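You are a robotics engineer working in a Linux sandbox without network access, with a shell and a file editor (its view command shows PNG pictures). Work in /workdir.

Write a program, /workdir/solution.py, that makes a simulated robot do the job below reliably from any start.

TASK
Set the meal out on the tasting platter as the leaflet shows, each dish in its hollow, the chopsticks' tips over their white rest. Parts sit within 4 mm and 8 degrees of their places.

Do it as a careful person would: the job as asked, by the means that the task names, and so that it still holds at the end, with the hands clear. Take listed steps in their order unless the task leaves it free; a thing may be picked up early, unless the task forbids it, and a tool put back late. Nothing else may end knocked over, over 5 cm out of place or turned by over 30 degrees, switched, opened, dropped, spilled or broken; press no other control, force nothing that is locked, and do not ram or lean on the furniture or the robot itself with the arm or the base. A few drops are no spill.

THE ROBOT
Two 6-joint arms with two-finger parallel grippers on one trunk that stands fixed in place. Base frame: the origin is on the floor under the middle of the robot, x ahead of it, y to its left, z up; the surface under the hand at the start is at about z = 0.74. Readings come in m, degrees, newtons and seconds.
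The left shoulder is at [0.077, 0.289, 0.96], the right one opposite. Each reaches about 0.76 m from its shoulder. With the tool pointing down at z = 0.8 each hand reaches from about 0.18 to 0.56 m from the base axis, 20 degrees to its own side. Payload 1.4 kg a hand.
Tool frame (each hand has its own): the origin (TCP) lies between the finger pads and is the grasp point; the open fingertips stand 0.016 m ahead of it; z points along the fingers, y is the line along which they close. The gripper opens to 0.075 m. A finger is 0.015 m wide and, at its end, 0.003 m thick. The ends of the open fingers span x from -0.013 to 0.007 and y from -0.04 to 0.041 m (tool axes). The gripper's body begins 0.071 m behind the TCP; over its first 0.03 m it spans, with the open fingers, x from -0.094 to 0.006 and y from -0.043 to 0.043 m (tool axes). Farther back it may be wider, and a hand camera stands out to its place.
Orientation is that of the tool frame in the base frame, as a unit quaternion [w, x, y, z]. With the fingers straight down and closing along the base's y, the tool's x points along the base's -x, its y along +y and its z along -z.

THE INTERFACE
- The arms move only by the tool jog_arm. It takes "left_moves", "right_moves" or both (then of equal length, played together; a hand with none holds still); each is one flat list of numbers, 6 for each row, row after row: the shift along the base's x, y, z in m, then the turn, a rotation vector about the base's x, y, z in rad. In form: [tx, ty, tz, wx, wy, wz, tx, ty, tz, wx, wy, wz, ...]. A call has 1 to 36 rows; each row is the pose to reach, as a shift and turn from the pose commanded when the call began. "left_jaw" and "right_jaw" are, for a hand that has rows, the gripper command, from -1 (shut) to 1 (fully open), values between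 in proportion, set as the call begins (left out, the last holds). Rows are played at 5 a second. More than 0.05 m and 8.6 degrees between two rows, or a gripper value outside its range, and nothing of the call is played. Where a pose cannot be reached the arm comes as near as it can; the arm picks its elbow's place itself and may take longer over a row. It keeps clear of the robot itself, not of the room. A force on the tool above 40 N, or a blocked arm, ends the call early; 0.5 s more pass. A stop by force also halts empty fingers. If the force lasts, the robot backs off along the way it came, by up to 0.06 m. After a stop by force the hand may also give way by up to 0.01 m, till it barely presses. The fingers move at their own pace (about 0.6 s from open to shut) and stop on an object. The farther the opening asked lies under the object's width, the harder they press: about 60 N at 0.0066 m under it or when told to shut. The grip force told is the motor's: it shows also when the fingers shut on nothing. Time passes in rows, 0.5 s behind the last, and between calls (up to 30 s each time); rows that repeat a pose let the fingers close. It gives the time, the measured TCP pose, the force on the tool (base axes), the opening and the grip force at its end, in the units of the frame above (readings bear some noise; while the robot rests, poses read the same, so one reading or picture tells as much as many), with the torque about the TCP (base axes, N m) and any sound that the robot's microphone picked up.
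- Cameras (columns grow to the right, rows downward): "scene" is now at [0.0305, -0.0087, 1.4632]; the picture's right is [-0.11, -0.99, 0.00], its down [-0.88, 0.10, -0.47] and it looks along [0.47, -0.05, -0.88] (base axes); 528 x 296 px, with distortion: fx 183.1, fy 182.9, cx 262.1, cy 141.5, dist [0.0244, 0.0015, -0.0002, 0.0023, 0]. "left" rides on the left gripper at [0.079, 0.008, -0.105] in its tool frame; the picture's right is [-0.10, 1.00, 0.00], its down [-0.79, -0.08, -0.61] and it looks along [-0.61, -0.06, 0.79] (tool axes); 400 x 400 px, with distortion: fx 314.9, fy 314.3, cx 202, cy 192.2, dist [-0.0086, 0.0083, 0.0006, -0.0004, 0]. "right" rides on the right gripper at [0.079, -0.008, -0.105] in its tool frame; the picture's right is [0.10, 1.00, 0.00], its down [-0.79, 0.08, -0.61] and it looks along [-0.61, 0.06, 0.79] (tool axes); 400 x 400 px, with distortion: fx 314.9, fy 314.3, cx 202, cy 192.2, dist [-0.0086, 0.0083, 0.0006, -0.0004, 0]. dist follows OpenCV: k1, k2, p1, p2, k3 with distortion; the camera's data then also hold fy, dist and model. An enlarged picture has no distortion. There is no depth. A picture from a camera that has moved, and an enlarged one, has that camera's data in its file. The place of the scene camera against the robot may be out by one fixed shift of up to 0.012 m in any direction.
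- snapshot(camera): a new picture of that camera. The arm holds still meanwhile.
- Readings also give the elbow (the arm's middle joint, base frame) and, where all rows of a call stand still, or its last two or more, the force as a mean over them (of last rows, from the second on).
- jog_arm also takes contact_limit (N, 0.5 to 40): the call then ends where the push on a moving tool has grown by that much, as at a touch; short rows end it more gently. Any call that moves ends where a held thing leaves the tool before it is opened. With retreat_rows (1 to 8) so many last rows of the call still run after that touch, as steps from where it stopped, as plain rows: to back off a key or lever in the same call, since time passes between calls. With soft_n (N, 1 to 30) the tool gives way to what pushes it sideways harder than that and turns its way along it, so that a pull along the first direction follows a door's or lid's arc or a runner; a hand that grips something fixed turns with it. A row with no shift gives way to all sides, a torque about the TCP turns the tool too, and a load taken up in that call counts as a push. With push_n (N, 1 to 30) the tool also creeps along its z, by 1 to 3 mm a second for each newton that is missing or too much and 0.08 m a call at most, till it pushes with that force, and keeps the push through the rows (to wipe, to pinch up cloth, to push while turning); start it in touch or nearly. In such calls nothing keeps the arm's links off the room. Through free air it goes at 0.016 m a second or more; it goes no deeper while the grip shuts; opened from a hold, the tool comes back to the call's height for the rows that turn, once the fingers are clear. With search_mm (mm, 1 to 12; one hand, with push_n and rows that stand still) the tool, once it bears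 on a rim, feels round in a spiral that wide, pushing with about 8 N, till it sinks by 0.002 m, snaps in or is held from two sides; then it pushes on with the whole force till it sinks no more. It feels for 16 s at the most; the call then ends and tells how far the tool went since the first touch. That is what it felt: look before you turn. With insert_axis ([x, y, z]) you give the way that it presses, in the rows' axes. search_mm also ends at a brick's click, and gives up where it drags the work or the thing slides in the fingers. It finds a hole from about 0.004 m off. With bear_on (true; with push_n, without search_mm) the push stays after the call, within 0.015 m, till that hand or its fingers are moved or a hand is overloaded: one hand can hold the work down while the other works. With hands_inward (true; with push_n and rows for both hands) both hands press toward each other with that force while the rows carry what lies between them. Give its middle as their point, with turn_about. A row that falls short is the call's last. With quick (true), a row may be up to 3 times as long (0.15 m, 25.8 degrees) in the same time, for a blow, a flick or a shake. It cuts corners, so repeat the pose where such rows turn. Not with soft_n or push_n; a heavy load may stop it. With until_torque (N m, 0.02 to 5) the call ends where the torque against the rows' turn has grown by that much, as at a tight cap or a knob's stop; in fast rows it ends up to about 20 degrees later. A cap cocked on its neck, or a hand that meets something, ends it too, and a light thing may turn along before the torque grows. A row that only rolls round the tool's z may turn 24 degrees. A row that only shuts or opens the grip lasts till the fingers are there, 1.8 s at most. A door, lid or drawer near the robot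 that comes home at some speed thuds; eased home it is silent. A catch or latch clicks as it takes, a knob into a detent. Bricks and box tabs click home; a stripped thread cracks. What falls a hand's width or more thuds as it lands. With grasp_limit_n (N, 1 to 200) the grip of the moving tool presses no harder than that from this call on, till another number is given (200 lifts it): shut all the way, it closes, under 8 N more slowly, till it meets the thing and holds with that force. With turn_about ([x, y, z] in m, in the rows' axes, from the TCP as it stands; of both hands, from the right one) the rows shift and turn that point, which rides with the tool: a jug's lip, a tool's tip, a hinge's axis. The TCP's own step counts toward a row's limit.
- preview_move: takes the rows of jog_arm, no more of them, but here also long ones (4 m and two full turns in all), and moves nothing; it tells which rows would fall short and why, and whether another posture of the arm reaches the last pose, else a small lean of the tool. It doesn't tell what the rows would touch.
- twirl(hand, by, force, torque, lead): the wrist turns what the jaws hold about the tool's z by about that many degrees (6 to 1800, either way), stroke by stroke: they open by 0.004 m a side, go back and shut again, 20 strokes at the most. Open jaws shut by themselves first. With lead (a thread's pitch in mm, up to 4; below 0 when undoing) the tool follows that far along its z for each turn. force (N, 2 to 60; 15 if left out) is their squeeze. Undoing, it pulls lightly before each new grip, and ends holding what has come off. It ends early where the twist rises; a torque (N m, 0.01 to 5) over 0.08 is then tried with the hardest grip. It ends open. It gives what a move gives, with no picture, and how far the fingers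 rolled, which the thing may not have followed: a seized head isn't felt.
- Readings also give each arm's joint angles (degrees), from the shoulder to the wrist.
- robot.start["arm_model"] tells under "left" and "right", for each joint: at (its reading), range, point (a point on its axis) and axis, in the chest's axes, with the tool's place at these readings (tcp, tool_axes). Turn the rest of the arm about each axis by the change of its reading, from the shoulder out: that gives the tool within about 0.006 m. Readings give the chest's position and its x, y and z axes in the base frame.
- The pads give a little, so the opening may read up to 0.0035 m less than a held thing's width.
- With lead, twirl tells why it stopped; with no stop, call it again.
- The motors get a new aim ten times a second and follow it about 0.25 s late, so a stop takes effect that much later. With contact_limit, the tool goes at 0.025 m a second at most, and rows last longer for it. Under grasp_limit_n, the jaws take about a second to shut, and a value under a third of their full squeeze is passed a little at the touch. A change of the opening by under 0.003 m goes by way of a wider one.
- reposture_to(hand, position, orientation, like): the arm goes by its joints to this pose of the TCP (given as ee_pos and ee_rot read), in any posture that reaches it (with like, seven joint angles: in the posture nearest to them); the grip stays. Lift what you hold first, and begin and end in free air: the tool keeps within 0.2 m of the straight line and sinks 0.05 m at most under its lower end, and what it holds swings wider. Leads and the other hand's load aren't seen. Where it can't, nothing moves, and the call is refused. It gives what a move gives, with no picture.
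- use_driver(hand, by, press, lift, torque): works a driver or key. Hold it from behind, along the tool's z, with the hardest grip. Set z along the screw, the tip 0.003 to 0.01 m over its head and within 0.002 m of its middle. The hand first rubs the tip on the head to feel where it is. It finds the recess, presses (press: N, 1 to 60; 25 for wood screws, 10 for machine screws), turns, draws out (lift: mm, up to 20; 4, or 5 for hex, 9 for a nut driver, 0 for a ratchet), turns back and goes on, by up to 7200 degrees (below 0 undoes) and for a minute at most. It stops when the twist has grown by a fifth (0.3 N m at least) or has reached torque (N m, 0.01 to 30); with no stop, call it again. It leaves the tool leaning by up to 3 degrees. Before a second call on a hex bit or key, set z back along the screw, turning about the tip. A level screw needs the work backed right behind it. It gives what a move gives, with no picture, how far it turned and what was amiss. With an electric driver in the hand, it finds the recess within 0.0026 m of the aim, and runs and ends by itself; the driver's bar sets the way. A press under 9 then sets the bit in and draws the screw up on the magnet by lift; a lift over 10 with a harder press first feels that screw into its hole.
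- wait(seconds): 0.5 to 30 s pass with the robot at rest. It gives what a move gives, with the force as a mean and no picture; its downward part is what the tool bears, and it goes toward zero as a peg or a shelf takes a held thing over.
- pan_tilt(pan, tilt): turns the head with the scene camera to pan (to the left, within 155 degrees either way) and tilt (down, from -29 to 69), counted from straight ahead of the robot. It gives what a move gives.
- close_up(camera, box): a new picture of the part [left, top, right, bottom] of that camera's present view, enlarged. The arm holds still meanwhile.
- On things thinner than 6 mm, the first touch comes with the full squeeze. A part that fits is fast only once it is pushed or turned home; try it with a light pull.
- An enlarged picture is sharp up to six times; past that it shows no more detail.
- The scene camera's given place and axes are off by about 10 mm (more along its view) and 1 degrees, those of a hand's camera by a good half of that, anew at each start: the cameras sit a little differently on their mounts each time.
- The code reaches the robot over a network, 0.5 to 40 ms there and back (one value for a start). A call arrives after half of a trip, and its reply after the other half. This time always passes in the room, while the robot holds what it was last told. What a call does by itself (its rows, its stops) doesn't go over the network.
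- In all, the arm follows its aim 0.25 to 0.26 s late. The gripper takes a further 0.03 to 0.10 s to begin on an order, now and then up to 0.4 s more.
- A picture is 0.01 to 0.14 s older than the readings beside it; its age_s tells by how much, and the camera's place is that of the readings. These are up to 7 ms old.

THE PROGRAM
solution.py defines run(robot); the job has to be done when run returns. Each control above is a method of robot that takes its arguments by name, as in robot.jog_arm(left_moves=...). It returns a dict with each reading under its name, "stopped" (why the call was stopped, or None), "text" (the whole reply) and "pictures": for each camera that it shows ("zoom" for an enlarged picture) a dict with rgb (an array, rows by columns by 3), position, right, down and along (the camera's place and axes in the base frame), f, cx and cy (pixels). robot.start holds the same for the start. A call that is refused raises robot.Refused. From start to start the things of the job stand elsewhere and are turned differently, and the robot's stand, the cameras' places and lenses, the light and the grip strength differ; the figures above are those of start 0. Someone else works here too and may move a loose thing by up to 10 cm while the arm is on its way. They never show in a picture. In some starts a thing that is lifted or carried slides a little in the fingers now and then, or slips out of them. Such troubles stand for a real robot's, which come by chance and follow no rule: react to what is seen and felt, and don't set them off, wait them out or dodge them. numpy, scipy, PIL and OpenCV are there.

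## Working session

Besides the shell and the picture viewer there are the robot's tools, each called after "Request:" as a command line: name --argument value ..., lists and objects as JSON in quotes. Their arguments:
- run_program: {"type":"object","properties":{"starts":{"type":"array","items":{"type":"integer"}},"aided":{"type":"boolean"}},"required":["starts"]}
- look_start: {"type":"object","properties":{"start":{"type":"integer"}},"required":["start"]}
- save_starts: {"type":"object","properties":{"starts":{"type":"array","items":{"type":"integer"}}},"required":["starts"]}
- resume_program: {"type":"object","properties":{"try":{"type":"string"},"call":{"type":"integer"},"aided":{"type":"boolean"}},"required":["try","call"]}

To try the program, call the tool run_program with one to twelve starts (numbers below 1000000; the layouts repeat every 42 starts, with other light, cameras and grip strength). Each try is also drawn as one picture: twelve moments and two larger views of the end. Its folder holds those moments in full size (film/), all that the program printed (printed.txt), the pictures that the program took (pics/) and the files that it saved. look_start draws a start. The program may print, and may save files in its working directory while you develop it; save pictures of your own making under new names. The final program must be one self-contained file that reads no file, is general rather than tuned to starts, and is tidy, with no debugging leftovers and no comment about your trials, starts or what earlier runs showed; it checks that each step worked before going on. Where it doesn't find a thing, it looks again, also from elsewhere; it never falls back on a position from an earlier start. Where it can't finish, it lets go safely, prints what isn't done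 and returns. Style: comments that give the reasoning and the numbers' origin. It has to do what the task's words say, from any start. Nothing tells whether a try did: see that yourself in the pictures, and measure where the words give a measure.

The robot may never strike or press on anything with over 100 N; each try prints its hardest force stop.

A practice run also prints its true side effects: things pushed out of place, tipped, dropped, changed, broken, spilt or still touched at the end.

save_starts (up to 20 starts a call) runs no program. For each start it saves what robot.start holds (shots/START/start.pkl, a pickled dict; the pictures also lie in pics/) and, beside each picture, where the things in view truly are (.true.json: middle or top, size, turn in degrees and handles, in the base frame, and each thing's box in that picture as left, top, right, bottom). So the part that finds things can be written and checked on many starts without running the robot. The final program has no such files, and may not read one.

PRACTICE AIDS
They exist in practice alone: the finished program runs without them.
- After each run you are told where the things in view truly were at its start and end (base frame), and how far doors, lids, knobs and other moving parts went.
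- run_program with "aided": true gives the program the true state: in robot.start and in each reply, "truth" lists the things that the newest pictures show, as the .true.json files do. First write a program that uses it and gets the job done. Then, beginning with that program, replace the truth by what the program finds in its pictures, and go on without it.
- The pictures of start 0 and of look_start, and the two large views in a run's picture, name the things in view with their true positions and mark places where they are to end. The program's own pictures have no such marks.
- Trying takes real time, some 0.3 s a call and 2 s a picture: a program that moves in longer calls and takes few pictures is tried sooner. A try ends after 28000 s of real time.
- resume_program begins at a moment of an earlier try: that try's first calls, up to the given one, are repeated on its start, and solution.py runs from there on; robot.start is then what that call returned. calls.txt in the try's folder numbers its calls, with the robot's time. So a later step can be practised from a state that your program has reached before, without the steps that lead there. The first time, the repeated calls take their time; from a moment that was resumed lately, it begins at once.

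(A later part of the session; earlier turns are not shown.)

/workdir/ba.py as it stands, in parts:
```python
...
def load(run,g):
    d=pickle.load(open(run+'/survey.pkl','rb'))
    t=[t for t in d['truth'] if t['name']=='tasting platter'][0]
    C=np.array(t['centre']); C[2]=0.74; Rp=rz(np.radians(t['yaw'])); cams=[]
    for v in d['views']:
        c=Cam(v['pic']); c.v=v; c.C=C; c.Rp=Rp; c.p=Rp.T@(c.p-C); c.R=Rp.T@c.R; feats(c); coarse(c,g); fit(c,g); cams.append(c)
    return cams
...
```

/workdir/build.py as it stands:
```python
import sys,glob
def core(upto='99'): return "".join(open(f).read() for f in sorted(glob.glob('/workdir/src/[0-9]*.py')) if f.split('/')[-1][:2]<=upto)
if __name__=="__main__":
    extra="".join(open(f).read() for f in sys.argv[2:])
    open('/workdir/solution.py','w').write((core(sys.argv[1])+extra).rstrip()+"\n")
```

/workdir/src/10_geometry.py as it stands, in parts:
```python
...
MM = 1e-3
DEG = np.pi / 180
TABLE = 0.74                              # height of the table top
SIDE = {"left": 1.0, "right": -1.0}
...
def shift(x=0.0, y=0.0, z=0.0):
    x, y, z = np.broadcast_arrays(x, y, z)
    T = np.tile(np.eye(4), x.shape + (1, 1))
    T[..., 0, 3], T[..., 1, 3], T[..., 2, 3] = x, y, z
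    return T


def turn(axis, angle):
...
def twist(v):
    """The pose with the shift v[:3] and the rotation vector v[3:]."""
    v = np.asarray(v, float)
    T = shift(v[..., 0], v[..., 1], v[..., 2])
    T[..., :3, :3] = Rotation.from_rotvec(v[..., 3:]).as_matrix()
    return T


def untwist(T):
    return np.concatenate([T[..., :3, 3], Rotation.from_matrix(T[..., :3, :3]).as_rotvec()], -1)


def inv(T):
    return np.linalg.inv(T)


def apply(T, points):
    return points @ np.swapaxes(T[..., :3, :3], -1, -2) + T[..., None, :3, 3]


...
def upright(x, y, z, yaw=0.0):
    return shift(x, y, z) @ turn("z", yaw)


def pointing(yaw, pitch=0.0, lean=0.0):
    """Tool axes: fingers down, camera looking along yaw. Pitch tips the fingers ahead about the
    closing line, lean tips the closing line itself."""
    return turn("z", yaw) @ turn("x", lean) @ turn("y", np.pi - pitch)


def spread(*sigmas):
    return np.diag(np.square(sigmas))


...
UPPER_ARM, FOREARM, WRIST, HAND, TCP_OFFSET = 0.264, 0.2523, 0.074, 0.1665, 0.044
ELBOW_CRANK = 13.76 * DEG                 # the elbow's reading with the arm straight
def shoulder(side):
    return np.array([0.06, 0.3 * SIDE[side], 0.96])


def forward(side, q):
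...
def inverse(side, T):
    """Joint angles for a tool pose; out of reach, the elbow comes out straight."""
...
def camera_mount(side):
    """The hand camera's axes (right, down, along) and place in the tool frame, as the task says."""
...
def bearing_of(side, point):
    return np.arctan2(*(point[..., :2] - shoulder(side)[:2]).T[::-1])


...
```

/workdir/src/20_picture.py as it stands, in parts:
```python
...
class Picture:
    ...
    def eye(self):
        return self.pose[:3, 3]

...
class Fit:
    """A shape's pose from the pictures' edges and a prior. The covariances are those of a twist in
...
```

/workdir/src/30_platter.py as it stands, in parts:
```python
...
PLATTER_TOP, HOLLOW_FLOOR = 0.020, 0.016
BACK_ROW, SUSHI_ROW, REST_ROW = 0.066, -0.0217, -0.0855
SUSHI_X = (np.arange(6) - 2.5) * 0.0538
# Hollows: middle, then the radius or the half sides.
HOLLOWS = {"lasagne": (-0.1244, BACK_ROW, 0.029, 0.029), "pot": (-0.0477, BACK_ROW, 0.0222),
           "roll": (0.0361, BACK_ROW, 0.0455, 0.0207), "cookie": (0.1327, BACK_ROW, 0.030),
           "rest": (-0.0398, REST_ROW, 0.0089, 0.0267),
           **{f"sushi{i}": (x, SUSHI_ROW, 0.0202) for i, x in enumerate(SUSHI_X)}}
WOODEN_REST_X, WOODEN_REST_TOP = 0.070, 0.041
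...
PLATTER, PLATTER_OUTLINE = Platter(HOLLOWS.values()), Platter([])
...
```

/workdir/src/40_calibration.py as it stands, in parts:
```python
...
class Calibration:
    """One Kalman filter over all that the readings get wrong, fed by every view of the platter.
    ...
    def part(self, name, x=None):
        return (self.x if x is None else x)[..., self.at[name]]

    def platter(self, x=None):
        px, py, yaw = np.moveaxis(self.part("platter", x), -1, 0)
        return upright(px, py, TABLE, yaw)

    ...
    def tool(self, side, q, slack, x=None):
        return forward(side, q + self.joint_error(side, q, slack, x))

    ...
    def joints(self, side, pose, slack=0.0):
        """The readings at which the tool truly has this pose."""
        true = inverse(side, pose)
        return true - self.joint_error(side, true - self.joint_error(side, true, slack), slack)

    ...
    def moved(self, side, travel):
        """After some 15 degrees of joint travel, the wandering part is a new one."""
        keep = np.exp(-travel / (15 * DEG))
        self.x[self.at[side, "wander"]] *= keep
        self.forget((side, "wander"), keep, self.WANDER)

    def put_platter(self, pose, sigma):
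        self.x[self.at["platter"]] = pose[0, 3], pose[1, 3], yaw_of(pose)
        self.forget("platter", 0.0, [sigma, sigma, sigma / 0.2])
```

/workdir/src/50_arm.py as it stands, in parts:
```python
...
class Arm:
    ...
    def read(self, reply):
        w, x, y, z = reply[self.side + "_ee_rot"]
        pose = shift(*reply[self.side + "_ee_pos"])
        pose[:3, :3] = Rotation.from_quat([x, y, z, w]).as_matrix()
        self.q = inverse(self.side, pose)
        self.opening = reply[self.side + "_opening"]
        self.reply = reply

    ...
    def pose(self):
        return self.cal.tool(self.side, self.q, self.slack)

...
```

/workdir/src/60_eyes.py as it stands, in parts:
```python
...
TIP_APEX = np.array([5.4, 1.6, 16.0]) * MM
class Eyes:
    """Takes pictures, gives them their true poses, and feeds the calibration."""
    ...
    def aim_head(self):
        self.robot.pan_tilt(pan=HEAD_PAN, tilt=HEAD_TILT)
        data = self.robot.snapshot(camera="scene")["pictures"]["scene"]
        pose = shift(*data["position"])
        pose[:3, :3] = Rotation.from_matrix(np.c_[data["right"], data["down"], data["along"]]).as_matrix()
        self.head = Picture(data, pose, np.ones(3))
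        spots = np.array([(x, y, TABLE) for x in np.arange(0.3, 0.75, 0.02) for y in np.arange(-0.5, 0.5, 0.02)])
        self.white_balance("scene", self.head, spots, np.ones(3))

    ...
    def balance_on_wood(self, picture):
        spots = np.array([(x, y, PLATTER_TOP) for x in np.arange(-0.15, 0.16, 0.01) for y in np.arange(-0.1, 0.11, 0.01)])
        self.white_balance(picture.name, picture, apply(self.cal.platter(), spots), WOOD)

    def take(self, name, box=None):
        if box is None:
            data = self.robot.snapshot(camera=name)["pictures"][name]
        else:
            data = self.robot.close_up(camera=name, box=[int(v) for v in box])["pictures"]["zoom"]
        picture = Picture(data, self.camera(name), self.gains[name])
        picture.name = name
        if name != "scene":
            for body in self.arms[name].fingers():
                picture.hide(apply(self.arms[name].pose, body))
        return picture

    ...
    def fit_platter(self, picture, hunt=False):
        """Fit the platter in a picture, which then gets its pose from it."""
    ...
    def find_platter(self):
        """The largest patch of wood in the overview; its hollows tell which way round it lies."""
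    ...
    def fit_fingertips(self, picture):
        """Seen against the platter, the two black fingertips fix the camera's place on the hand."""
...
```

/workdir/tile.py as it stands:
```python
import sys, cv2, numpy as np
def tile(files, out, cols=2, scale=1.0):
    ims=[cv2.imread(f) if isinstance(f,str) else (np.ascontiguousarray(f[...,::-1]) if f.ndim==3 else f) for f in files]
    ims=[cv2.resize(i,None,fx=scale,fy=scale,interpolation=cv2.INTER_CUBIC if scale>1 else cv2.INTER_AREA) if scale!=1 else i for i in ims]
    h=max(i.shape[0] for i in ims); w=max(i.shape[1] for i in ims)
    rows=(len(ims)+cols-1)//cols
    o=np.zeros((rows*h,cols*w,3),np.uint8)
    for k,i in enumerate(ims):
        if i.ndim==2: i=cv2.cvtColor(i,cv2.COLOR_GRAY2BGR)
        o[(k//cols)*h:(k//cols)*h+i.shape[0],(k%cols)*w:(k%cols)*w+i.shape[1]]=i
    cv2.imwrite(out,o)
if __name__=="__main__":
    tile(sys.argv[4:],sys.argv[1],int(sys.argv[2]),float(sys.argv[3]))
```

View /workdir/my/a.png

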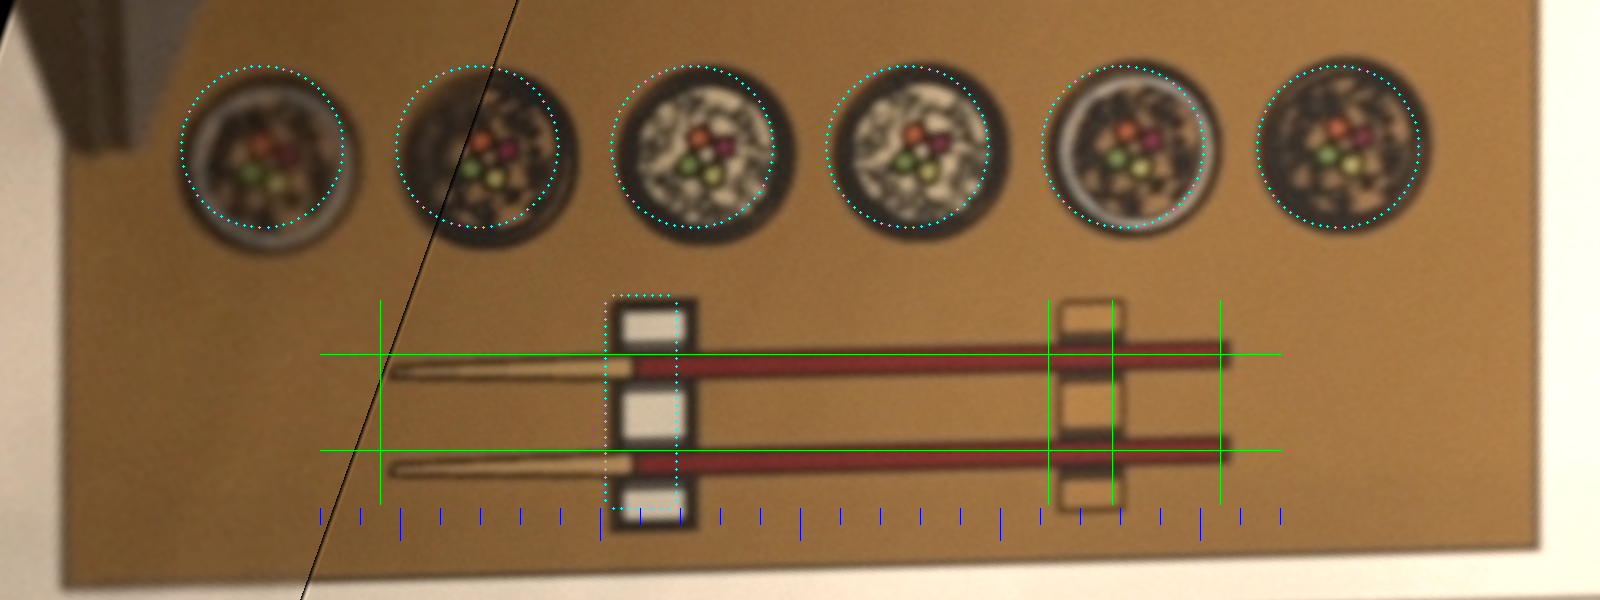

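View /workdir/my/b.png

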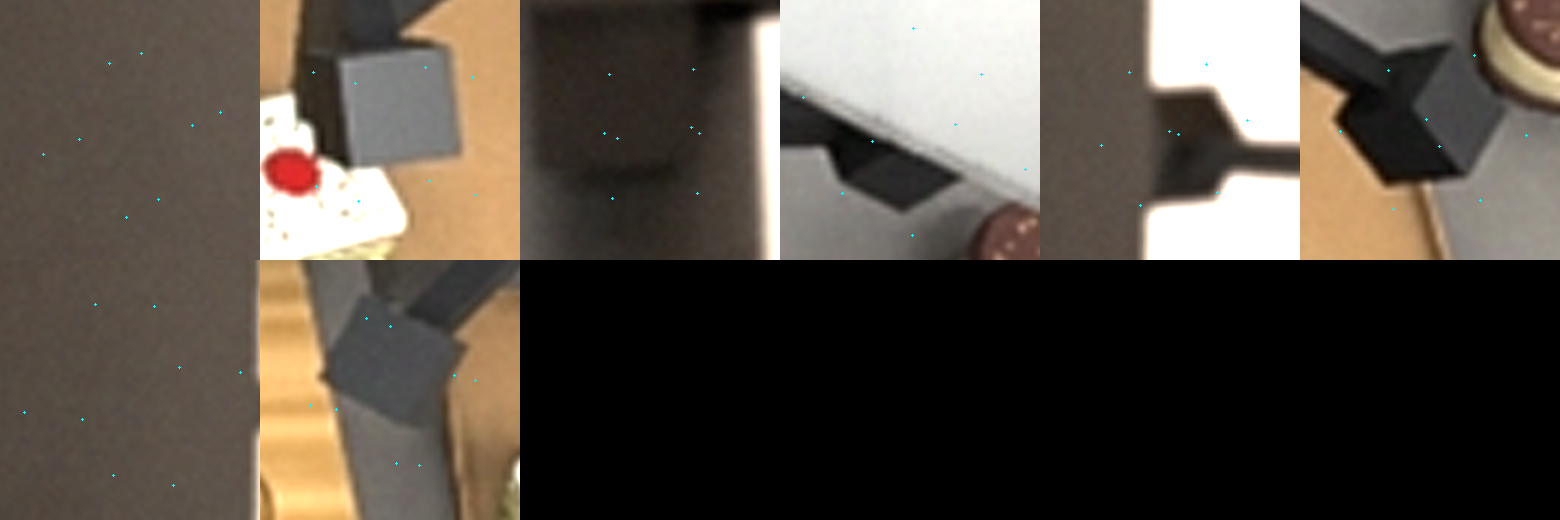

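```bash
cd /workdir && cat > replay.py <<'EOF'
import pickle,numpy as np
class Done(Exception): pass
class Replay:
    class Refused(Exception): pass
    def __init__(s,log,start=None):
        s.log=list(log); s.i=0; s.start=start
    def __getattr__(s,n):
        def f(**k):
            if s.i>=len(s.log): raise Done()
            m,kk,o=s.log[s.i]
            if m!=n: raise Done(f'{s.i}: {n} for {m}')
            s.i+=1; return o
        return f
EOF
cat > t2.py <<'EOF'
import build,pickle,sys
from dbg import *
exec(build.core())
np.set_printoptions(precision=2,suppress=True,linewidth=200)
o=pickle.load(open('runs/007_start1/out.pkl','rb')); log=o['log']
start=pickle.load(open('shots/1/start.pkl','rb'))
class R: pass
def go(usetip=True,truth=False,nviews=8,verbose=True):
    rb=R(); rb.start=start; cal=Calibration(); arms={h:Arm(rb,h,cal) for h in SIDE}; eyes=Eyes(rb,cal,arms)
    pics=[r for n,k,r in log if n in('snapshot','close_up')]
    it=iter(pics); rb.pan_tilt=lambda **k:None; rb.snapshot=rb.close_up=lambda **k:next(it)
    eyes.aim_head(); eyes.find_platter()
    if truth: cal.put_platter(upright(0.471,0.057,0,-85.2*DEG),0.0007)
    cnt={h:0 for h in SIDE}
    for n,k,r in log:
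        if n=='jog_arm':
            h='left' if 'left_moves' in k else 'right'; a=arms[h]; q0=a.q; a.read(r); a.slack=np.clip(a.slack+(a.q-q0)/a.PLAY_WIDTH,-1,1); cal.moved(h,np.linalg.norm(a.q-q0))
        if n=='snapshot' and k['camera']!='scene':
            h=k['camera']; cnt[h]+=1
            if cnt[h]>nviews: continue
            it=iter([r]); pic=eyes.take(h)
            if cnt[h]==1: eyes.balance_on_wood(pic)
            tip=usetip and eyes.fit_fingertips(pic)
            f=eyes.fit_platter(pic,hunt=cnt[h]<5)
            if verbose: print(h,cnt[h],tip,round(f.share,2),cal.x[:2]*1e3,round(cal.x[2]/DEG,1),np.sqrt(np.diag(cal.P)[:2])*1e3,cal.part((h,'zero'))/DEG,cal.part((h,'mount'))[:3]*1e3)
    for h in SIDE: print(h,cal.part((h,'zero'))/DEG,cal.part((h,'sag'))/DEG,cal.part((h,'mount'))*1e3)
    return cal
a=go(); b=go(truth=True,verbose=False)
for h in SIDE:
    for p in ([0.25,0.3],[0.3,0.55],[0.5,0.3],[0.65,0.4],[0.72,0.3]):
        p=np.array([p[0],p[1]*SIDE[h],0.77]); T=shift(*p)@pointing(bearing_of(h,p),max(0,(np.hypot(p[0]-.06,abs(p[1])-.3)-0.47)*230*DEG)); q=a.joints(h,T)
        print(h,p,(b.tool(h,q,0)-a.tool(h,q,0))[:3,3]*1e3,untwist(inv(a.tool(h,q,0))@b.tool(h,q,0))[3:]/DEG)
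EOF
python3 t2.py
```

```text
left 1 False 0.87 [457.15  48.08] -85.2 [6.46 6.84] [-0.03  0.65 -0.78  2.49  0.55 -0.69] [-0.79  4.06 -0.25]
left 2 False 0.75 [449.86  51.71] -85.4 [4.27 4.36] [ 0.08  0.16 -0.32  2.75  0.11 -0.5 ] [-1.9  -0.43 -1.88]
left 3 True 0.94 [448.25  53.97] -85.9 [3.29 3.98] [ 0.17 -0.07 -0.2   3.31  0.3  -0.13] [-0.19 -2.34 -1.2 ]
left 4 False 0.8 [449.53  52.13] -85.6 [2.87 3.79] [ 0.05  0.79 -1.23  3.85  0.31 -0.61] [-0.06 -2.62 -0.57]
left 5 True 0.91 [448.69  52.5 ] -85.6 [2.7  3.71] [ 0.07  0.65 -1.06  3.81  0.33 -0.57] [-0.02 -2.71 -0.71]
left 6 True 0.83 [448.07  52.47] -85.6 [2.59 3.67] [ 0.03  0.63 -0.98  3.7   0.33 -0.7 ] [-0.1  -2.57 -1.27]
left 7 False 0.78 [448.83  52.05] -85.6 [2.54 3.64] [ 0.03  0.8  -1.36  3.98  0.32 -0.77] [-0.02 -2.83 -1.01]
left 8 False 0.96 [449.1   51.75] -85.6 [2.5  3.63] [ 0.02  0.82 -1.42  4.01  0.33 -0.74] [-0.   -2.77 -0.82]
right 1 False 0.93 [453.45  57.62] -84.7 [2.17 3.11] [ 0.4  -0.97 -0.06 -0.65 -0.71  1.92] [  8.22 -13.09  -4.65]
right 2 True 0.89 [457.42  63.35] -83.9 [1.63 2.26] [ 0.94 -1.22  1.15 -1.66 -0.72  1.7 ] [ 4.   -4.79 -3.08]
right 3 True 0.91 [458.1   64.15] -83.7 [1.3  1.84] [ 0.92 -0.76  0.7  -1.39 -0.63  1.59] [ 4.01 -4.56 -4.14]
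right 4 True 0.85 [458.95  66.1 ] -83.6 [1.12 1.59] [ 1.02 -0.03 -0.71 -0.68 -0.64  1.71] [ 3.38 -4.69 -3.73]
right 5 True 0.9 [458.96  66.37] -83.6 [1.01 1.48] [ 1.03 -0.01 -0.78 -0.7  -0.62  1.74] [ 3.49 -4.7  -3.67]
right 6 True 0.95 [459.26  67.49] -83.6 [0.99 1.39] [ 1.12  0.12 -0.94 -0.72 -0.64  1.93] [ 3.37 -4.6  -3.64]
right 7 False 0.93 [459.58  68.18] -83.6 [0.96 1.3 ] [ 1.09  0.07 -0.97 -0.75 -0.69  1.86] [ 3.4  -4.31 -3.24]
right 8 True 0.83 [459.67  68.42] -83.5 [0.92 1.22] [ 1.11  0.11 -1.06 -0.68 -0.69  1.93] [ 3.31 -4.34 -3.17]
left [ 2.46  0.85 -1.45  4.03  0.27 -0.3 ] [-0.41  2.32  0.62] [ 0.12 -2.77 -0.77 -4.81 -7.07  2.2 ]
right [ 1.11  0.11 -1.06 -0.68 -0.69  1.93] [0.08 2.38 0.58] [ 3.31 -4.34 -3.17 -4.38  6.22 -1.8 ]
left [ 1.82  3.65 -4.74  5.52  0.21  0.22] [-0.85  1.15  1.14] [ 0.13 -2.48 -0.32 -3.11 -6.74  2.89]
right [-0.24  0.02 -0.93 -0.75 -0.66  1.82] [0.07 2.43 0.54] [ 3.22 -4.32 -3.16 -4.48  6.78 -2.28]
left [0.25 0.3  0.77] [15.24 -1.72  0.01] [-0.06  0.27  1.17]
left [0.3  0.55 0.77] [11.99  7.51 -1.88] [-0.06 -0.15  1.17]
left [0.5  0.3  0.77] [ 9.96 -4.45 -2.04] [-0.06 -0.41  1.17]
left [0.65 0.4  0.77] [ 5.98 -5.24 -2.74] [ 0.26 -0.11  1.08]
left [0.72 0.3  0.77] [ 3.32 -6.84 -3.53] [0.38 0.02 0.99]
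right [ 0.25 -0.3   0.77] [-0.69 -4.63 -0.06] [ 0.03 -0.01  1.24]
right [ 0.3  -0.55  0.77] [-6.46 -5.3   0.05] [ 0.03 -0.    1.24]
right [ 0.5  -0.3   0.77] [ -0.51 -10.53   0.09] [0.03 0.   1.24]
right [ 0.65 -0.4   0.77] [ -2.64 -14.03   0.25] [ 0.69 -0.03  1.06]
right [ 0.72 -0.3   0.77] [ -0.19 -15.73   0.36] [ 0.96 -0.04  0.86]
```

```bash
cd /workdir && cat > mk.py <<'EOF'
import build,pickle,sys
exec(build.core())
class R: pass
def meas(pic,f):
    g=Fit(PLATTER,[pic],pic.pose@inv(pic.pose)@f,spread(.02,.02,.02,.1,.1,.1),reaches=(3,3)); return inv(pic.pose)@g.pose,g.information,g.share
out={}
def process(name,truth,start,scene,zoom,views):
    rb=R(); rb.start=start; cal=Calibration(); arms={h:Arm(rb,h,cal) for h in SIDE}; eyes=Eyes(rb,cal,arms)
    rb.pan_tilt=lambda **k:None; rb.snapshot=lambda **k:{'pictures':{'scene':scene}}; rb.close_up=lambda **k:{'pictures':{'zoom':zoom}}
    eyes.aim_head(); eyes.find_platter(); cnt={h:0 for h in SIDE}; M={h:[] for h in SIDE}; tips={h:[] for h in SIDE}
    for h,r,slack,data,istip in views:
        a=arms[h]; q0=a.q; a.read(r); a.slack=slack; cal.moved(h,np.linalg.norm(a.q-q0)); rb.snapshot=lambda **k:{'pictures':{h:data}}
        pic=eyes.take(h); cnt[h]+=1
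        if cnt[h]==1: eyes.balance_on_wood(pic)
        if istip and eyes.fit_fingertips(pic): tips[h].append((a.opening,(eyes.found-pic.centre)/pic.focal))
        if istip==2: continue
        f=eyes.fit_platter(pic,hunt=len(M[h])<5)
        if f.good: M[h].append((a.q,slack,*meas(pic,cal.platter())))
    for h in SIDE: out[name,h]=(truth,M[h],tips[h])
for st,truth in ((0,(0.504,-0.111,-92)),(3,(0.489,-0.007,-93))):
    d=pickle.load(open(f'runs/006_start{st}/survey.pkl','rb')); views=[]
    def q_of(r,h):
        rb=R(); rb.start=r; return Arm(rb,h,None).q
    for h in SIDE:
        J=[v for v in d['jaws'] if v['h']==h]
        views+=[(h,v['r'],np.zeros(6),v['pic'],2) for v in J[1:]]; q0=q_of(J[0]['r'],h)
        for v in [v for v in d['views'] if v['h']==h]:
            q=q_of(v['r'],h); p=forward(h,q); sl=np.clip((q-inverse(h,p@twist(0.2*untwist(inv(p)@forward(h,q0)))))/(0.4*DEG),-1,1); q0=q
            views.append((h,v['r'],sl,v['pic'],0))
    process(st,truth,d['views'][0]['r'],d['scene'],d['zooms'][0],views)
o=pickle.load(open('runs/007_start1/out.pkl','rb')); log=o['log']; start=pickle.load(open('shots/1/start.pkl','rb'))
rb=R(); rb.start=start; arms={h:Arm(rb,h,None) for h in SIDE}; views=[]; cnt={h:0 for h in SIDE}
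for n,k,r in log:
    if n=='jog_arm':
        h='left' if 'left_moves' in k else 'right'; a=arms[h]; q0=a.q; a.read(r); a.slack=np.clip(a.slack+(a.q-q0)/a.PLAY_WIDTH,-1,1)
    if n=='snapshot' and k['camera']!='scene':
        h=k['camera']; cnt[h]+=1
        if cnt[h]<=9: views.append((h,arms[h].reply,arms[h].slack,r['pictures'][h],1))
pics=[r['pictures'] for n,k,r in log if n in('snapshot','close_up')]
process(1,(0.471,0.057,-85.2),start,pics[0]['scene'],pics[2]['zoom'],views)
pickle.dump(out,open('my/meas.pkl','wb')); print({k:(len(v[1]),len(v[2])) for k,v in out.items()})
EOF
python3 mk.py && cat > t2.py <<'EOF'
import build,pickle,sys
from scipy.optimize import least_squares
exec(build.core())
np.set_printoptions(precision=2,suppress=True,linewidth=220)
D=pickle.load(open('my/meas.pkl','rb'))
BL={'zero':np.array([2,2,2,3,2,3])*DEG,'sag':np.full(3,2*DEG),'play':np.full(6,.2*DEG),'mount':np.r_[[.008]*3,[.01]*3],'yaw':[0.3*DEG],
 'base':np.full(3,.02),'btilt':np.full(2,2*DEG),'gain':np.full(6,.03),'len':np.full(4,.01),'quad':np.full(6,.03),'side':np.full(3,2*DEG)}
def fk(h,q,p):
    q=q.T; L=p['len']
    return (shift(*(shoulder(h)+p['base']))@turn('x',p['btilt'][0])@turn('y',p['btilt'][1])@turn("z", q[0]) @ shift(x=0.02)@turn('x',p['side'][0])
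            @ turn("y", q[1]) @ shift(z=UPPER_ARM+L[0])@ turn("y", q[2] - ELBOW_CRANK) @ shift(z=FOREARM+L[1])
            @ turn("y", q[3] + ELBOW_CRANK) @ shift(z=WRIST+L[2])@turn('z',p['side'][1])@ turn("x", q[4]) @turn('y',p['side'][2])@ turn("z", q[5]) @ shift(TCP_OFFSET, 0, HAND+L[3]))
def solve(key,use):
    truth,M,tips=D[key]; h=key[1]; Q=np.array([m[0] for m in M]); SL=np.array([m[1] for m in M]); REL=np.array([m[2] for m in M])
    W=np.array([np.linalg.cholesky(np.linalg.inv(np.linalg.inv(m[3]+1e-3*np.eye(6))+spread(.4*MM,.4*MM,.5*MM,.1*DEG,.1*DEG,.1*DEG))).T for m in M])
    def unpack(x):
        p={k:np.zeros(len(v)) for k,v in BL.items()}; i=0
        for k in use: n=len(BL[k]); p[k]=x[i:i+n]*BL[k]; i+=n
        return p
    def errs(x):
        p=unpack(x); dq=Q-Q.mean(0); e=p['zero']-p['play']*SL+p['gain']*dq+p['quad']*dq**2; sl=np.sin(Q[:,1:4].sum(1))*np.cos(Q[:,4])
        e[:,1]+=p['sag'][0]*np.sin(Q[:,1]); e[:,2]+=p['sag'][1]*np.sin(Q[:,1]+Q[:,2]-ELBOW_CRANK)+p['sag'][2]*sl; e[:,3]+=.5*p['sag'][2]*sl
        mount=camera_mount(h)@twist(p['mount']); P=upright(truth[0],truth[1],TABLE,truth[2]*DEG+p['yaw'][0])
        r=untwist(inv(REL)@inv(fk(h,Q+e,p)@mount)@P); t=[]
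        for op,uv in tips:
            d=apply(inv(mount),np.array([TIP_APEX*(1,s,1)+(0,s*op/2,0) for s in(-1,1)])); t+=list(((d[:,:2]/d[:,2:]-uv)*315).ravel())
        return r,np.array(t)
    def res(x):
        r,t=errs(x); return np.r_[np.einsum('nij,nj->ni',W,r).ravel(),t,x]
    s=least_squares(res,np.zeros(sum(len(BL[k]) for k in use)),loss='soft_l1',f_scale=2); p=unpack(s.x); sd=unpack(np.sqrt(np.diag(np.linalg.inv(s.jac.T@s.jac))))
    return 2*s.cost,p,sd
B=['zero','sag','play','mount','yaw']
for key in D:
    c,p,sd=solve(key,B); print(key,len(D[key][1]),'cost %.0f'%c,'zero',p['zero']/DEG,'sag',p['sag']/DEG,'play',p['play']/DEG)
    for ex in ('base','btilt','gain','len','quad','side'):
        c2,p,sd=solve(key,B+[ex]); u=1e3 if ex in('base','len') else 100 if ex in('gain','quad') else 1/DEG; print('    ',ex,'%.0f'%(c2-c),p[ex]*u,'+-',sd[ex]*u)
EOF
python3 t2.py
```

```text
{(0, 'left'): (36, 4), (0, 'right'): (36, 3), (3, 'left'): (36, 4), (3, 'right'): (36, 4), (1, 'left'): (9, 4), (1, 'right'): (9, 7)}
(0, 'left') 36 cost 280 zero [ 0.13  0.4  -1.36 -0.66 -0.25 -1.25] sag [0.22 1.87 0.65] play [0.19 0.04 0.02 0.02 0.11 0.05]
     base -28 [ 1.06 -0.31 -6.36] +- [2.23 2.34 1.22]
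     btilt -125 [ 0.18 -0.94] +- [0.14 0.15]
     gain -37 [-0.59 -0.47 -0.32  0.05 -1.35  0.27] +- [0.17 0.91 0.26 0.34 0.34 0.1 ]
     len -39 [-2.37  1.3   4.22 -3.16] +- [0.55 0.79 1.53 1.28]
     quad -14 [ 1.14 -0.34  0.08 -0.55  0.06 -0.4 ] +- [0.87 0.72 0.3  0.39 0.98 0.12]
     side -54 [ 0.79 -0.18 -0.51] +- [0.11 0.18 0.2 ]
(0, 'right') 36 cost 686 zero [-0.34  2.61 -3.84  2.71  1.02  0.84] sag [-0.65  1.36  0.86] play [0.25 0.07 0.01 0.09 0.09 0.08]
     base -477 [ 12.8    0.02 -10.62] +- [1.08 2.26 1.2 ]
     btilt -345 [ 0.49 -2.39] +- [0.08 0.12]
     gain -263 [-2.21 -1.75  0.16  1.25 -0.04 -0.29] +- [0.12 0.97 0.24 0.42 0.57 0.1 ]
     len -42 [-0.29  5.46 -0.61  0.47] +- [0.58 0.86 2.55 2.44]
     quad -31 [-2.83 -0.98  0.41 -2.02  3.72  0.08] +- [0.77 0.63 0.35 0.82 2.68 0.07]
     side -11 [-0.28 -0.34  0.8 ] +- [0.16 0.28 0.33]
(3, 'left') 36 cost 426 zero [ 0.15  1.08 -1.67  0.34 -0.8  -1.  ] sag [-0.12  1.33  0.66] play [0.21 0.02 0.02 0.06 0.06 0.03]
     base -112 [ 6.08 -1.09 -7.37] +- [1.66 2.23 1.13]
     btilt -248 [-0.36 -1.59] +- [0.08 0.1 ]
     gain -114 [-1.39 -2.54 -0.11  0.03 -1.22  0.08] +- [0.13 0.81 0.22 0.31 0.37 0.07]
     len -21 [-1.3   2.81 -1.73  1.62] +- [0.51 0.66 1.55 1.3 ]
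     quad -47 [ 3.43 -0.9   0.12 -0.89 -0.58 -0.19] +- [0.7  0.58 0.29 0.39 1.09 0.07]
     side -41 [ 0.68 -0.47 -0.18] +- [0.12 0.18 0.2 ]
(3, 'right') 36 cost 362 zero [ 0.42 -1.06 -0.39 -2.52 -0.27 -3.68] sag [0.7  2.38 0.59] play [0.13 0.07 0.05 0.02 0.14 0.03]
     base -119 [-5.56  1.34 -4.92] +- [1.6  2.29 1.08]
     btilt -80 [-0.68 -0.02] +- [0.11 0.15]
     gain -118 [ 0.54 -0.09 -1.61 -0.43 -2.23 -0.01] +- [0.15 0.84 0.2  0.29 0.5  0.07]
     len -147 [-3.09 -1.48  9.25 -9.02] +- [0.46 0.62 1.8  1.72]
     quad -10 [-1.77  0.06  0.16  0.43  0.58  0.12] +- [0.76 0.69 0.29 0.36 1.87 0.08]
     side -101 [-0.89  0.18 -1.87] +- [0.12 0.22 0.26]
(1, 'left') 9 cost 191 zero [ 1.84  4.81 -3.37  6.41  0.32 -0.41] sag [-1.55 -1.68  0.48] play [ 0.2  -0.04 -0.15 -0.01  0.03  0.09]
     base -137 [19.63  1.92 -7.94] +- [1.86 2.58 2.46]
     btilt -24 [-1.29 -2.61] +- [0.31 0.5 ]
     gain -61 [-2.77 -2.11  1.3   2.8   1.34 -0.1 ] +- [0.62 1.94 0.5  0.97 0.65 0.14]
     len -98 [  0.68   9.22 -11.64  10.09] +- [1.36 1.58 2.87 1.39]
     quad -6 [ 2.06 -1.39  1.56 -2.17 -2.22  0.04] +- [2.24 1.73 1.31 1.81 1.59 0.09]
     side -5 [-0.45 -0.37  0.51] +- [0.31 0.3  0.35]
(1, 'right') 9 cost 80 zero [-0.56 -0.06 -0.4  -0.39 -0.75  2.14] sag [0.59 1.25 0.81] play [ 0.09  0.12  0.09  0.05  0.06 -0.02]
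     base -4 [ 1.72 -3.37 -2.01] +- [2.47 2.65 3.11]
     btilt -19 [-1.31  0.41] +- [0.33 0.37]
     gain -23 [-1.13 -3.07 -1.82 -0.02 -1.36  0.06] +- [0.51 1.36 0.49 0.71 0.44 0.14]
     len -10 [-3.39  1.41 -0.53 -1.93] +- [1.33 1.36 2.7  1.19]
     quad -12 [-2.45  1.23 -1.4  -2.06  0.38  0.11] +- [2.16 1.27 0.79 1.39 1.29 0.1 ]
     side -15 [-0.68  1.02  0.12] +- [0.29 0.32 0.29]
```

```bash
cd /workdir && python3 - <<'EOF'
s=open('t2.py').read(); s=s[:s.index("B=['zero'")]
s+='''
B=['zero','sag','play','mount','yaw','base','btilt']
for key in D:
    c,p,sd=solve(key,B); print(key,len(D[key][1]),'cost %.0f'%c,'zero',p['zero']/DEG,'sag',p['sag']/DEG,'play',p['play']/DEG,'\\n    base',p['base']*1e3,sd['base']*1e3,'tilt',p['btilt']/DEG,sd['btilt']/DEG)
    for ex in ('gain','len','quad','side'):
        c2,p,sd=solve(key,B+[ex]); u=1e3 if ex in('base','len') else 100 if ex in('gain','quad') else 1/DEG; print('    ',ex,'%.0f'%(c2-c),p[ex]*u,'+-',sd[ex]*u)
'''
open('t2.py','w').write(s)
EOF
python3 t2.py
```

```text
(0, 'left') 36 cost 120 zero [ 0.22  0.81 -0.68 -0.01  0.34 -1.4 ] sag [0.3  0.76 0.52] play [0.18 0.04 0.02 0.03 0.12 0.02] 
    base [-0.59  0.06 -5.59] [2.24 2.37 1.19] tilt [-0.01 -1.16] [0.17 0.18]
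     gain -28 [ 0.02 -1.12 -0.73 -0.86 -1.42  0.15] +- [0.24 0.78 0.29 0.44 0.34 0.1 ]
     len -23 [-2.03 -0.56  2.95 -4.95] +- [0.63 0.87 1.69 1.28]
     quad -6 [-0.58 -0.14 -0.24 -0.19  1.   -0.02] +- [0.87 0.64 0.3  0.39 0.95 0.12]
     side -2 [-0.08  0.08 -0.2 ] +- [0.14 0.19 0.21]
(0, 'right') 36 cost 129 zero [ 0.22  0.24 -0.84  2.99  0.7   1.39] sag [0.47 0.56 0.49] play [0.17 0.07 0.03 0.08 0.14 0.03] 
    base [10.67 -0.27 -9.14] [1.14 2.28 1.22] tilt [-0.13 -0.82] [0.08 0.14]
     gain -20 [ 0.07  0.45 -0.85 -0.5  -0.73  0.02] +- [0.17 0.82 0.22 0.48 0.5  0.07]
     len -21 [-1.66 -1.79 -1.2  -2.59] +- [0.5  0.8  2.23 1.76]
     quad -10 [ 0.27 -0.95  0.8  -1.67 -1.39 -0.03] +- [0.5  0.54 0.3  0.69 2.07 0.06]
     side -2 [ 0.06 -0.35  0.01] +- [0.13 0.23 0.31]
(3, 'left') 36 cost 145 zero [-0.06  1.13 -0.93  0.93 -0.39 -0.98] sag [0.26 0.84 0.56] play [0.17 0.04 0.02 0.04 0.11 0.01] 
    base [ 3.32 -0.1  -6.04] [1.68 2.25 1.11] tilt [-0.15 -1.28] [0.1  0.13]
     gain -30 [-0.16 -0.7  -0.73 -0.78 -1.56 -0.02] +- [0.18 0.72 0.24 0.38 0.38 0.07]
     len -29 [-1.87 -0.94  2.56 -5.86] +- [0.5  0.79 1.75 1.32]
     quad -9 [ 0.13 -0.36  0.08 -0.74  0.41  0.07] +- [0.67 0.52 0.27 0.36 1.07 0.07]
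     side -5 [-0.18  0.35 -0.05] +- [0.13 0.19 0.22]
(3, 'right') 36 cost 142 zero [-0.13  0.63 -0.95 -1.55 -0.76 -3.45] sag [0.3  0.94 0.44] play [0.15 0.04 0.02 0.03 0.13 0.04] 
    base [-6.8   0.81 -3.99] [1.63 2.3  1.07] tilt [-0.14 -0.88] [0.12 0.16]
     gain -37 [ 0.44 -0.08 -0.94 -0.62 -1.77 -0.14] +- [0.21 0.78 0.23 0.36 0.46 0.07]
     len -29 [-1.85 -0.51  4.43 -6.74] +- [0.53 0.73 1.89 1.58]
     quad -1 [-0.54 -0.11  0.05 -0.04 -0.34 -0.02] +- [0.73 0.62 0.26 0.32 1.74 0.08]
     side -6 [-0.21 -0.15 -0.55] +- [0.14 0.22 0.27]
(1, 'left') 9 cost 54 zero [ 0.51 -0.58 -1.19  5.73  0.36 -0.77] sag [0.52 0.95 0.83] play [ 0.12  0.02 -0.11 -0.03  0.05  0.01] 
    base [20.15  2.09 -7.77] [2.01 2.67 2.5 ] tilt [0.19 0.24] [0.28 0.46]
     gain -14 [-0.36  0.18 -1.74 -0.26 -0.38 -0.04] +- [0.65 1.82 0.54 0.89 1.04 0.13]
     len -12 [-4.55 -3.91 -2.17 -1.66] +- [1.5  2.84 4.55 2.4 ]
     quad -10 [-0.64  2.24 -2.04 -2.   -1.41  0.04] +- [2.07 1.48 1.15 1.66 1.23 0.09]
     side -0 [-0.05 -0.01  0.02] +- [0.35 0.24 0.3 ]
(1, 'right') 9 cost 55 zero [ 0.13 -1.13  0.51  0.38 -1.52  2.69] sag [ 0.58 -0.33  0.73] play [ 0.12  0.    0.03  0.    0.04 -0.02] 
    base [ 4.18 -5.33 -3.49] [2.46 2.67 3.04] tilt [-1.26  0.17] [0.34 0.38]
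     gain -12 [-0.37 -2.69 -2.01 -1.   -2.23  0.01] +- [0.6  1.43 0.76 0.98 0.87 0.13]
     len -11 [-5.8  -4.34  1.84 -5.87] +- [1.87 2.46 4.26 2.28]
     quad -9 [-0.74  0.98 -1.53 -0.72  0.7   0.13] +- [2.05 1.29 0.83 1.62 1.2  0.1 ]
     side -4 [-0.27  0.77  0.16] +- [0.36 0.39 0.3 ]
```

```bash
cd /workdir && python3 - <<'EOF'
s=open('t2.py').read(); s=s[:s.index("B=['zero'")]
s=s.replace("'sag':np.full(3,2*DEG)","'sag':np.full(7,1.*DEG)")
s=s.replace("""e[:,1]+=p['sag'][0]*np.sin(Q[:,1]); e[:,2]+=p['sag'][1]*np.sin(Q[:,1]+Q[:,2]-ELBOW_CRANK)+p['sag'][2]*sl; e[:,3]+=.5*p['sag'][2]*sl""",
"""g=p['sag']; fo=np.sin(Q[:,1]+Q[:,2]-ELBOW_CRANK); e[:,1]+=g[0]*np.sin(Q[:,1])+g[1]*fo+g[2]*sl; e[:,2]+=g[3]*fo+g[4]*sl; e[:,3]+=g[5]*sl; e[:,4]+=g[6]*np.sin(Q[:,4])*np.cos(Q[:,1:4].sum(1))""")
s+='''
B=['zero','sag','play','mount','yaw','base','btilt']
for key in list(D)[:4]:
    c,p,sd=solve(key,B); print(key,len(D[key][1]),'cost %.0f'%c,'zero',p['zero']/DEG,'sag',p['sag']/DEG,sd['sag']/DEG,'\\n    base',p['base']*1e3,sd['base']*1e3,'tilt',p['btilt']/DEG,sd['btilt']/DEG)
    for ex in ('gain','len'):
        c2,p,sd=solve(key,B+[ex]); u=1e3 if ex in('base','len') else 100 if ex in('gain','quad') else 1/DEG; print('    ',ex,'%.0f'%(c2-c),p[ex]*u,'+-',sd[ex]*u)
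'''
open('t2.py','w').write(s)
EOF
python3 t2.py
```

```text
(0, 'left') 36 cost 103 zero [ 0.18  0.67 -0.5   0.07  0.37 -1.4 ] sag [ 0.32  0.26 -0.08  0.58  0.64  0.31  0.89] [0.12 0.64 0.27 0.67 0.52 0.41 0.21] 
    base [-0.34  0.37 -4.91] [2.23 2.38 1.2 ] tilt [-0.09 -1.28] [0.17 0.18]
     gain -12 [ 0.03 -1.   -0.79 -0.97 -0.3   0.15] +- [0.24 0.73 0.3  0.5  1.49 0.1 ]
     len -10 [-1.64 -0.51 -1.14 -1.96] +- [0.69 0.9  2.7  2.05]
(0, 'right') 36 cost 124 zero [ 0.22 -0.56 -0.18  3.16  0.7   1.39] sag [ 0.46  0.81 -0.08 -0.23  0.3   0.61  0.52] [0.11 0.65 0.29 0.68 0.48 0.42 0.29] 
    base [10.73 -0.22 -9.72] [1.15 2.28 1.3 ] tilt [-0.13 -0.84] [0.08 0.14]
     gain -18 [ 0.09  0.37 -0.87 -0.31 -0.81  0.03] +- [0.17 0.75 0.22 0.54 1.51 0.07]
     len -17 [-1.7  -1.34 -2.72 -0.7 ] +- [0.52 0.87 3.45 2.61]
(3, 'left') 36 cost 126 zero [-0.1   0.9  -0.58  1.05 -0.37 -0.99] sag [0.34 0.18 0.06 0.56 0.16 0.87 0.94] [0.11 0.62 0.24 0.61 0.43 0.36 0.23] 
    base [ 3.86 -0.13 -6.75] [1.68 2.25 1.24] tilt [-0.26 -1.42] [0.11 0.14]
     gain -14 [-0.17 -0.78 -0.71 -0.46 -1.04 -0.02] +- [0.18 0.69 0.24 0.51 1.46 0.07]
     len -17 [-1.75 -0.51 -1.31 -3.3 ] +- [0.53 0.89 2.81 1.99]
(3, 'right') 36 cost 127 zero [-0.12  0.5  -0.81 -1.36 -0.72 -3.43] sag [ 0.29  0.22 -0.29  0.66  0.68  0.28  1.07] [0.13 0.62 0.22 0.61 0.39 0.36 0.28] 
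    base [-6.69  0.82 -4.27] [1.63 2.3  1.15] tilt [-0.08 -0.94] [0.12 0.17]
     gain -23 [ 0.44 -0.   -0.96 -0.77 -1.2  -0.14] +- [0.21 0.71 0.24 0.46 1.53 0.07]
     len -15 [-1.88 -0.16  3.03 -4.44] +- [0.54 0.81 2.86 2.3 ]
```

```bash
cd /workdir && python3 - <<'EOF'
p='src/30_platter.py'; s=open(p).read()
s=s.replace("0.066, -0.0217, -0.0855","0.066, -0.022, -0.086").replace("* 0.0538","* 0.054").replace("(-0.1244, BACK_ROW, 0.029, 0.029)","(-0.125, BACK_ROW, 0.0291, 0.0291)").replace("(-0.0477, BACK_ROW, 0.0222)","(-0.048, BACK_ROW, 0.0223)")
s=s.replace("(0.0361, BACK_ROW, 0.0455, 0.0207)","(0.036, BACK_ROW, 0.0457, 0.0208)").replace("(0.1327, BACK_ROW, 0.030)","(0.133, BACK_ROW, 0.0301)").replace("(-0.0398, REST_ROW, 0.0089, 0.0267)","(-0.04, REST_ROW, 0.009, 0.0268)").replace("SUSHI_ROW, 0.0202","SUSHI_ROW, 0.0203")
open(p,'w').write(s)
s=open('t2.py').read()
s=s.replace("'sag':np.full(7,1.*DEG)","'sag':np.full(4,1.*DEG)").replace("e[:,1]+=g[0]*np.sin(Q[:,1])+g[1]*fo+g[2]*sl; e[:,2]+=g[3]*fo+g[4]*sl; e[:,3]+=g[5]*sl; e[:,4]+=g[6]*","e[:,1]+=g[0]*(np.sin(Q[:,1])+.6*fo+.18*sl); e[:,2]+=g[1]*(fo+.3*sl); e[:,3]+=g[2]*sl; e[:,4]+=g[3]*")
open('t2.py','w').write(s)
EOF
python3 mk.py && python3 t2.py
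```

```text
{(0, 'left'): (36, 4), (0, 'right'): (36, 3), (3, 'left'): (36, 4), (3, 'right'): (36, 4), (1, 'left'): (9, 4), (1, 'right'): (9, 7)}
(0, 'left') 36 cost 112 zero [ 0.24  0.59 -0.53  0.04  0.38 -1.25] sag [0.3  0.67 0.77 0.88] [0.11 0.42 0.17 0.21] 
    base [-0.72  0.26 -5.48] [2.23 2.37 1.2 ] tilt [-0.04 -1.17] [0.17 0.18]
     gain -9 [ 0.11 -0.63 -0.63 -0.81 -0.19  0.18] +- [0.25 0.62 0.31 0.48 1.51 0.1 ]
     len -7 [-1.53 -0.   -0.07 -1.82] +- [0.67 0.8  2.35 2.  ]
(0, 'right') 36 cost 126 zero [ 0.19  0.43 -0.64  3.04  0.66  1.35] sag [0.32 0.14 0.85 0.61] [0.11 0.44 0.21 0.29] 
    base [ 9.52 -0.65 -9.41] [1.14 2.28 1.26] tilt [-0.07 -1.03] [0.08 0.14]
     gain -15 [ 0.18  0.13 -0.8  -0.32 -0.94  0.02] +- [0.17 0.69 0.22 0.49 1.52 0.07]
     len -12 [-1.61 -0.47 -2.04 -0.41] +- [0.5  0.73 3.06 2.61]
(3, 'left') 36 cost 155 zero [-0.07  1.08 -0.65  1.05 -0.35 -0.89] sag [0.25 0.51 0.88 0.87] [0.12 0.36 0.16 0.23] 
    base [ 3.35  0.27 -6.51] [1.69 2.25 1.19] tilt [-0.27 -1.37] [0.11 0.14]
     gain -11 [-0.13 -0.94 -0.59 -0.32 -0.97 -0.04] +- [0.18 0.6  0.25 0.45 1.45 0.07]
     len -10 [-1.63 -0.39  1.66 -2.91] +- [0.52 0.72 2.36 1.97]
(3, 'right') 36 cost 146 zero [-0.12  0.8  -0.88 -1.48 -0.76 -3.46] sag [0.21 0.72 0.61 1.02] [0.13 0.41 0.14 0.28] 
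    base [-7.42  0.13 -4.3 ] [1.63 2.31 1.13] tilt [ 0.03 -1.05] [0.12 0.17]
     gain -28 [ 0.56  0.13 -0.87 -0.72 -1.22 -0.21] +- [0.22 0.66 0.24 0.4  1.52 0.07]
     len -13 [-1.68  0.14  3.29 -4.58] +- [0.54 0.71 2.49 2.27]
```

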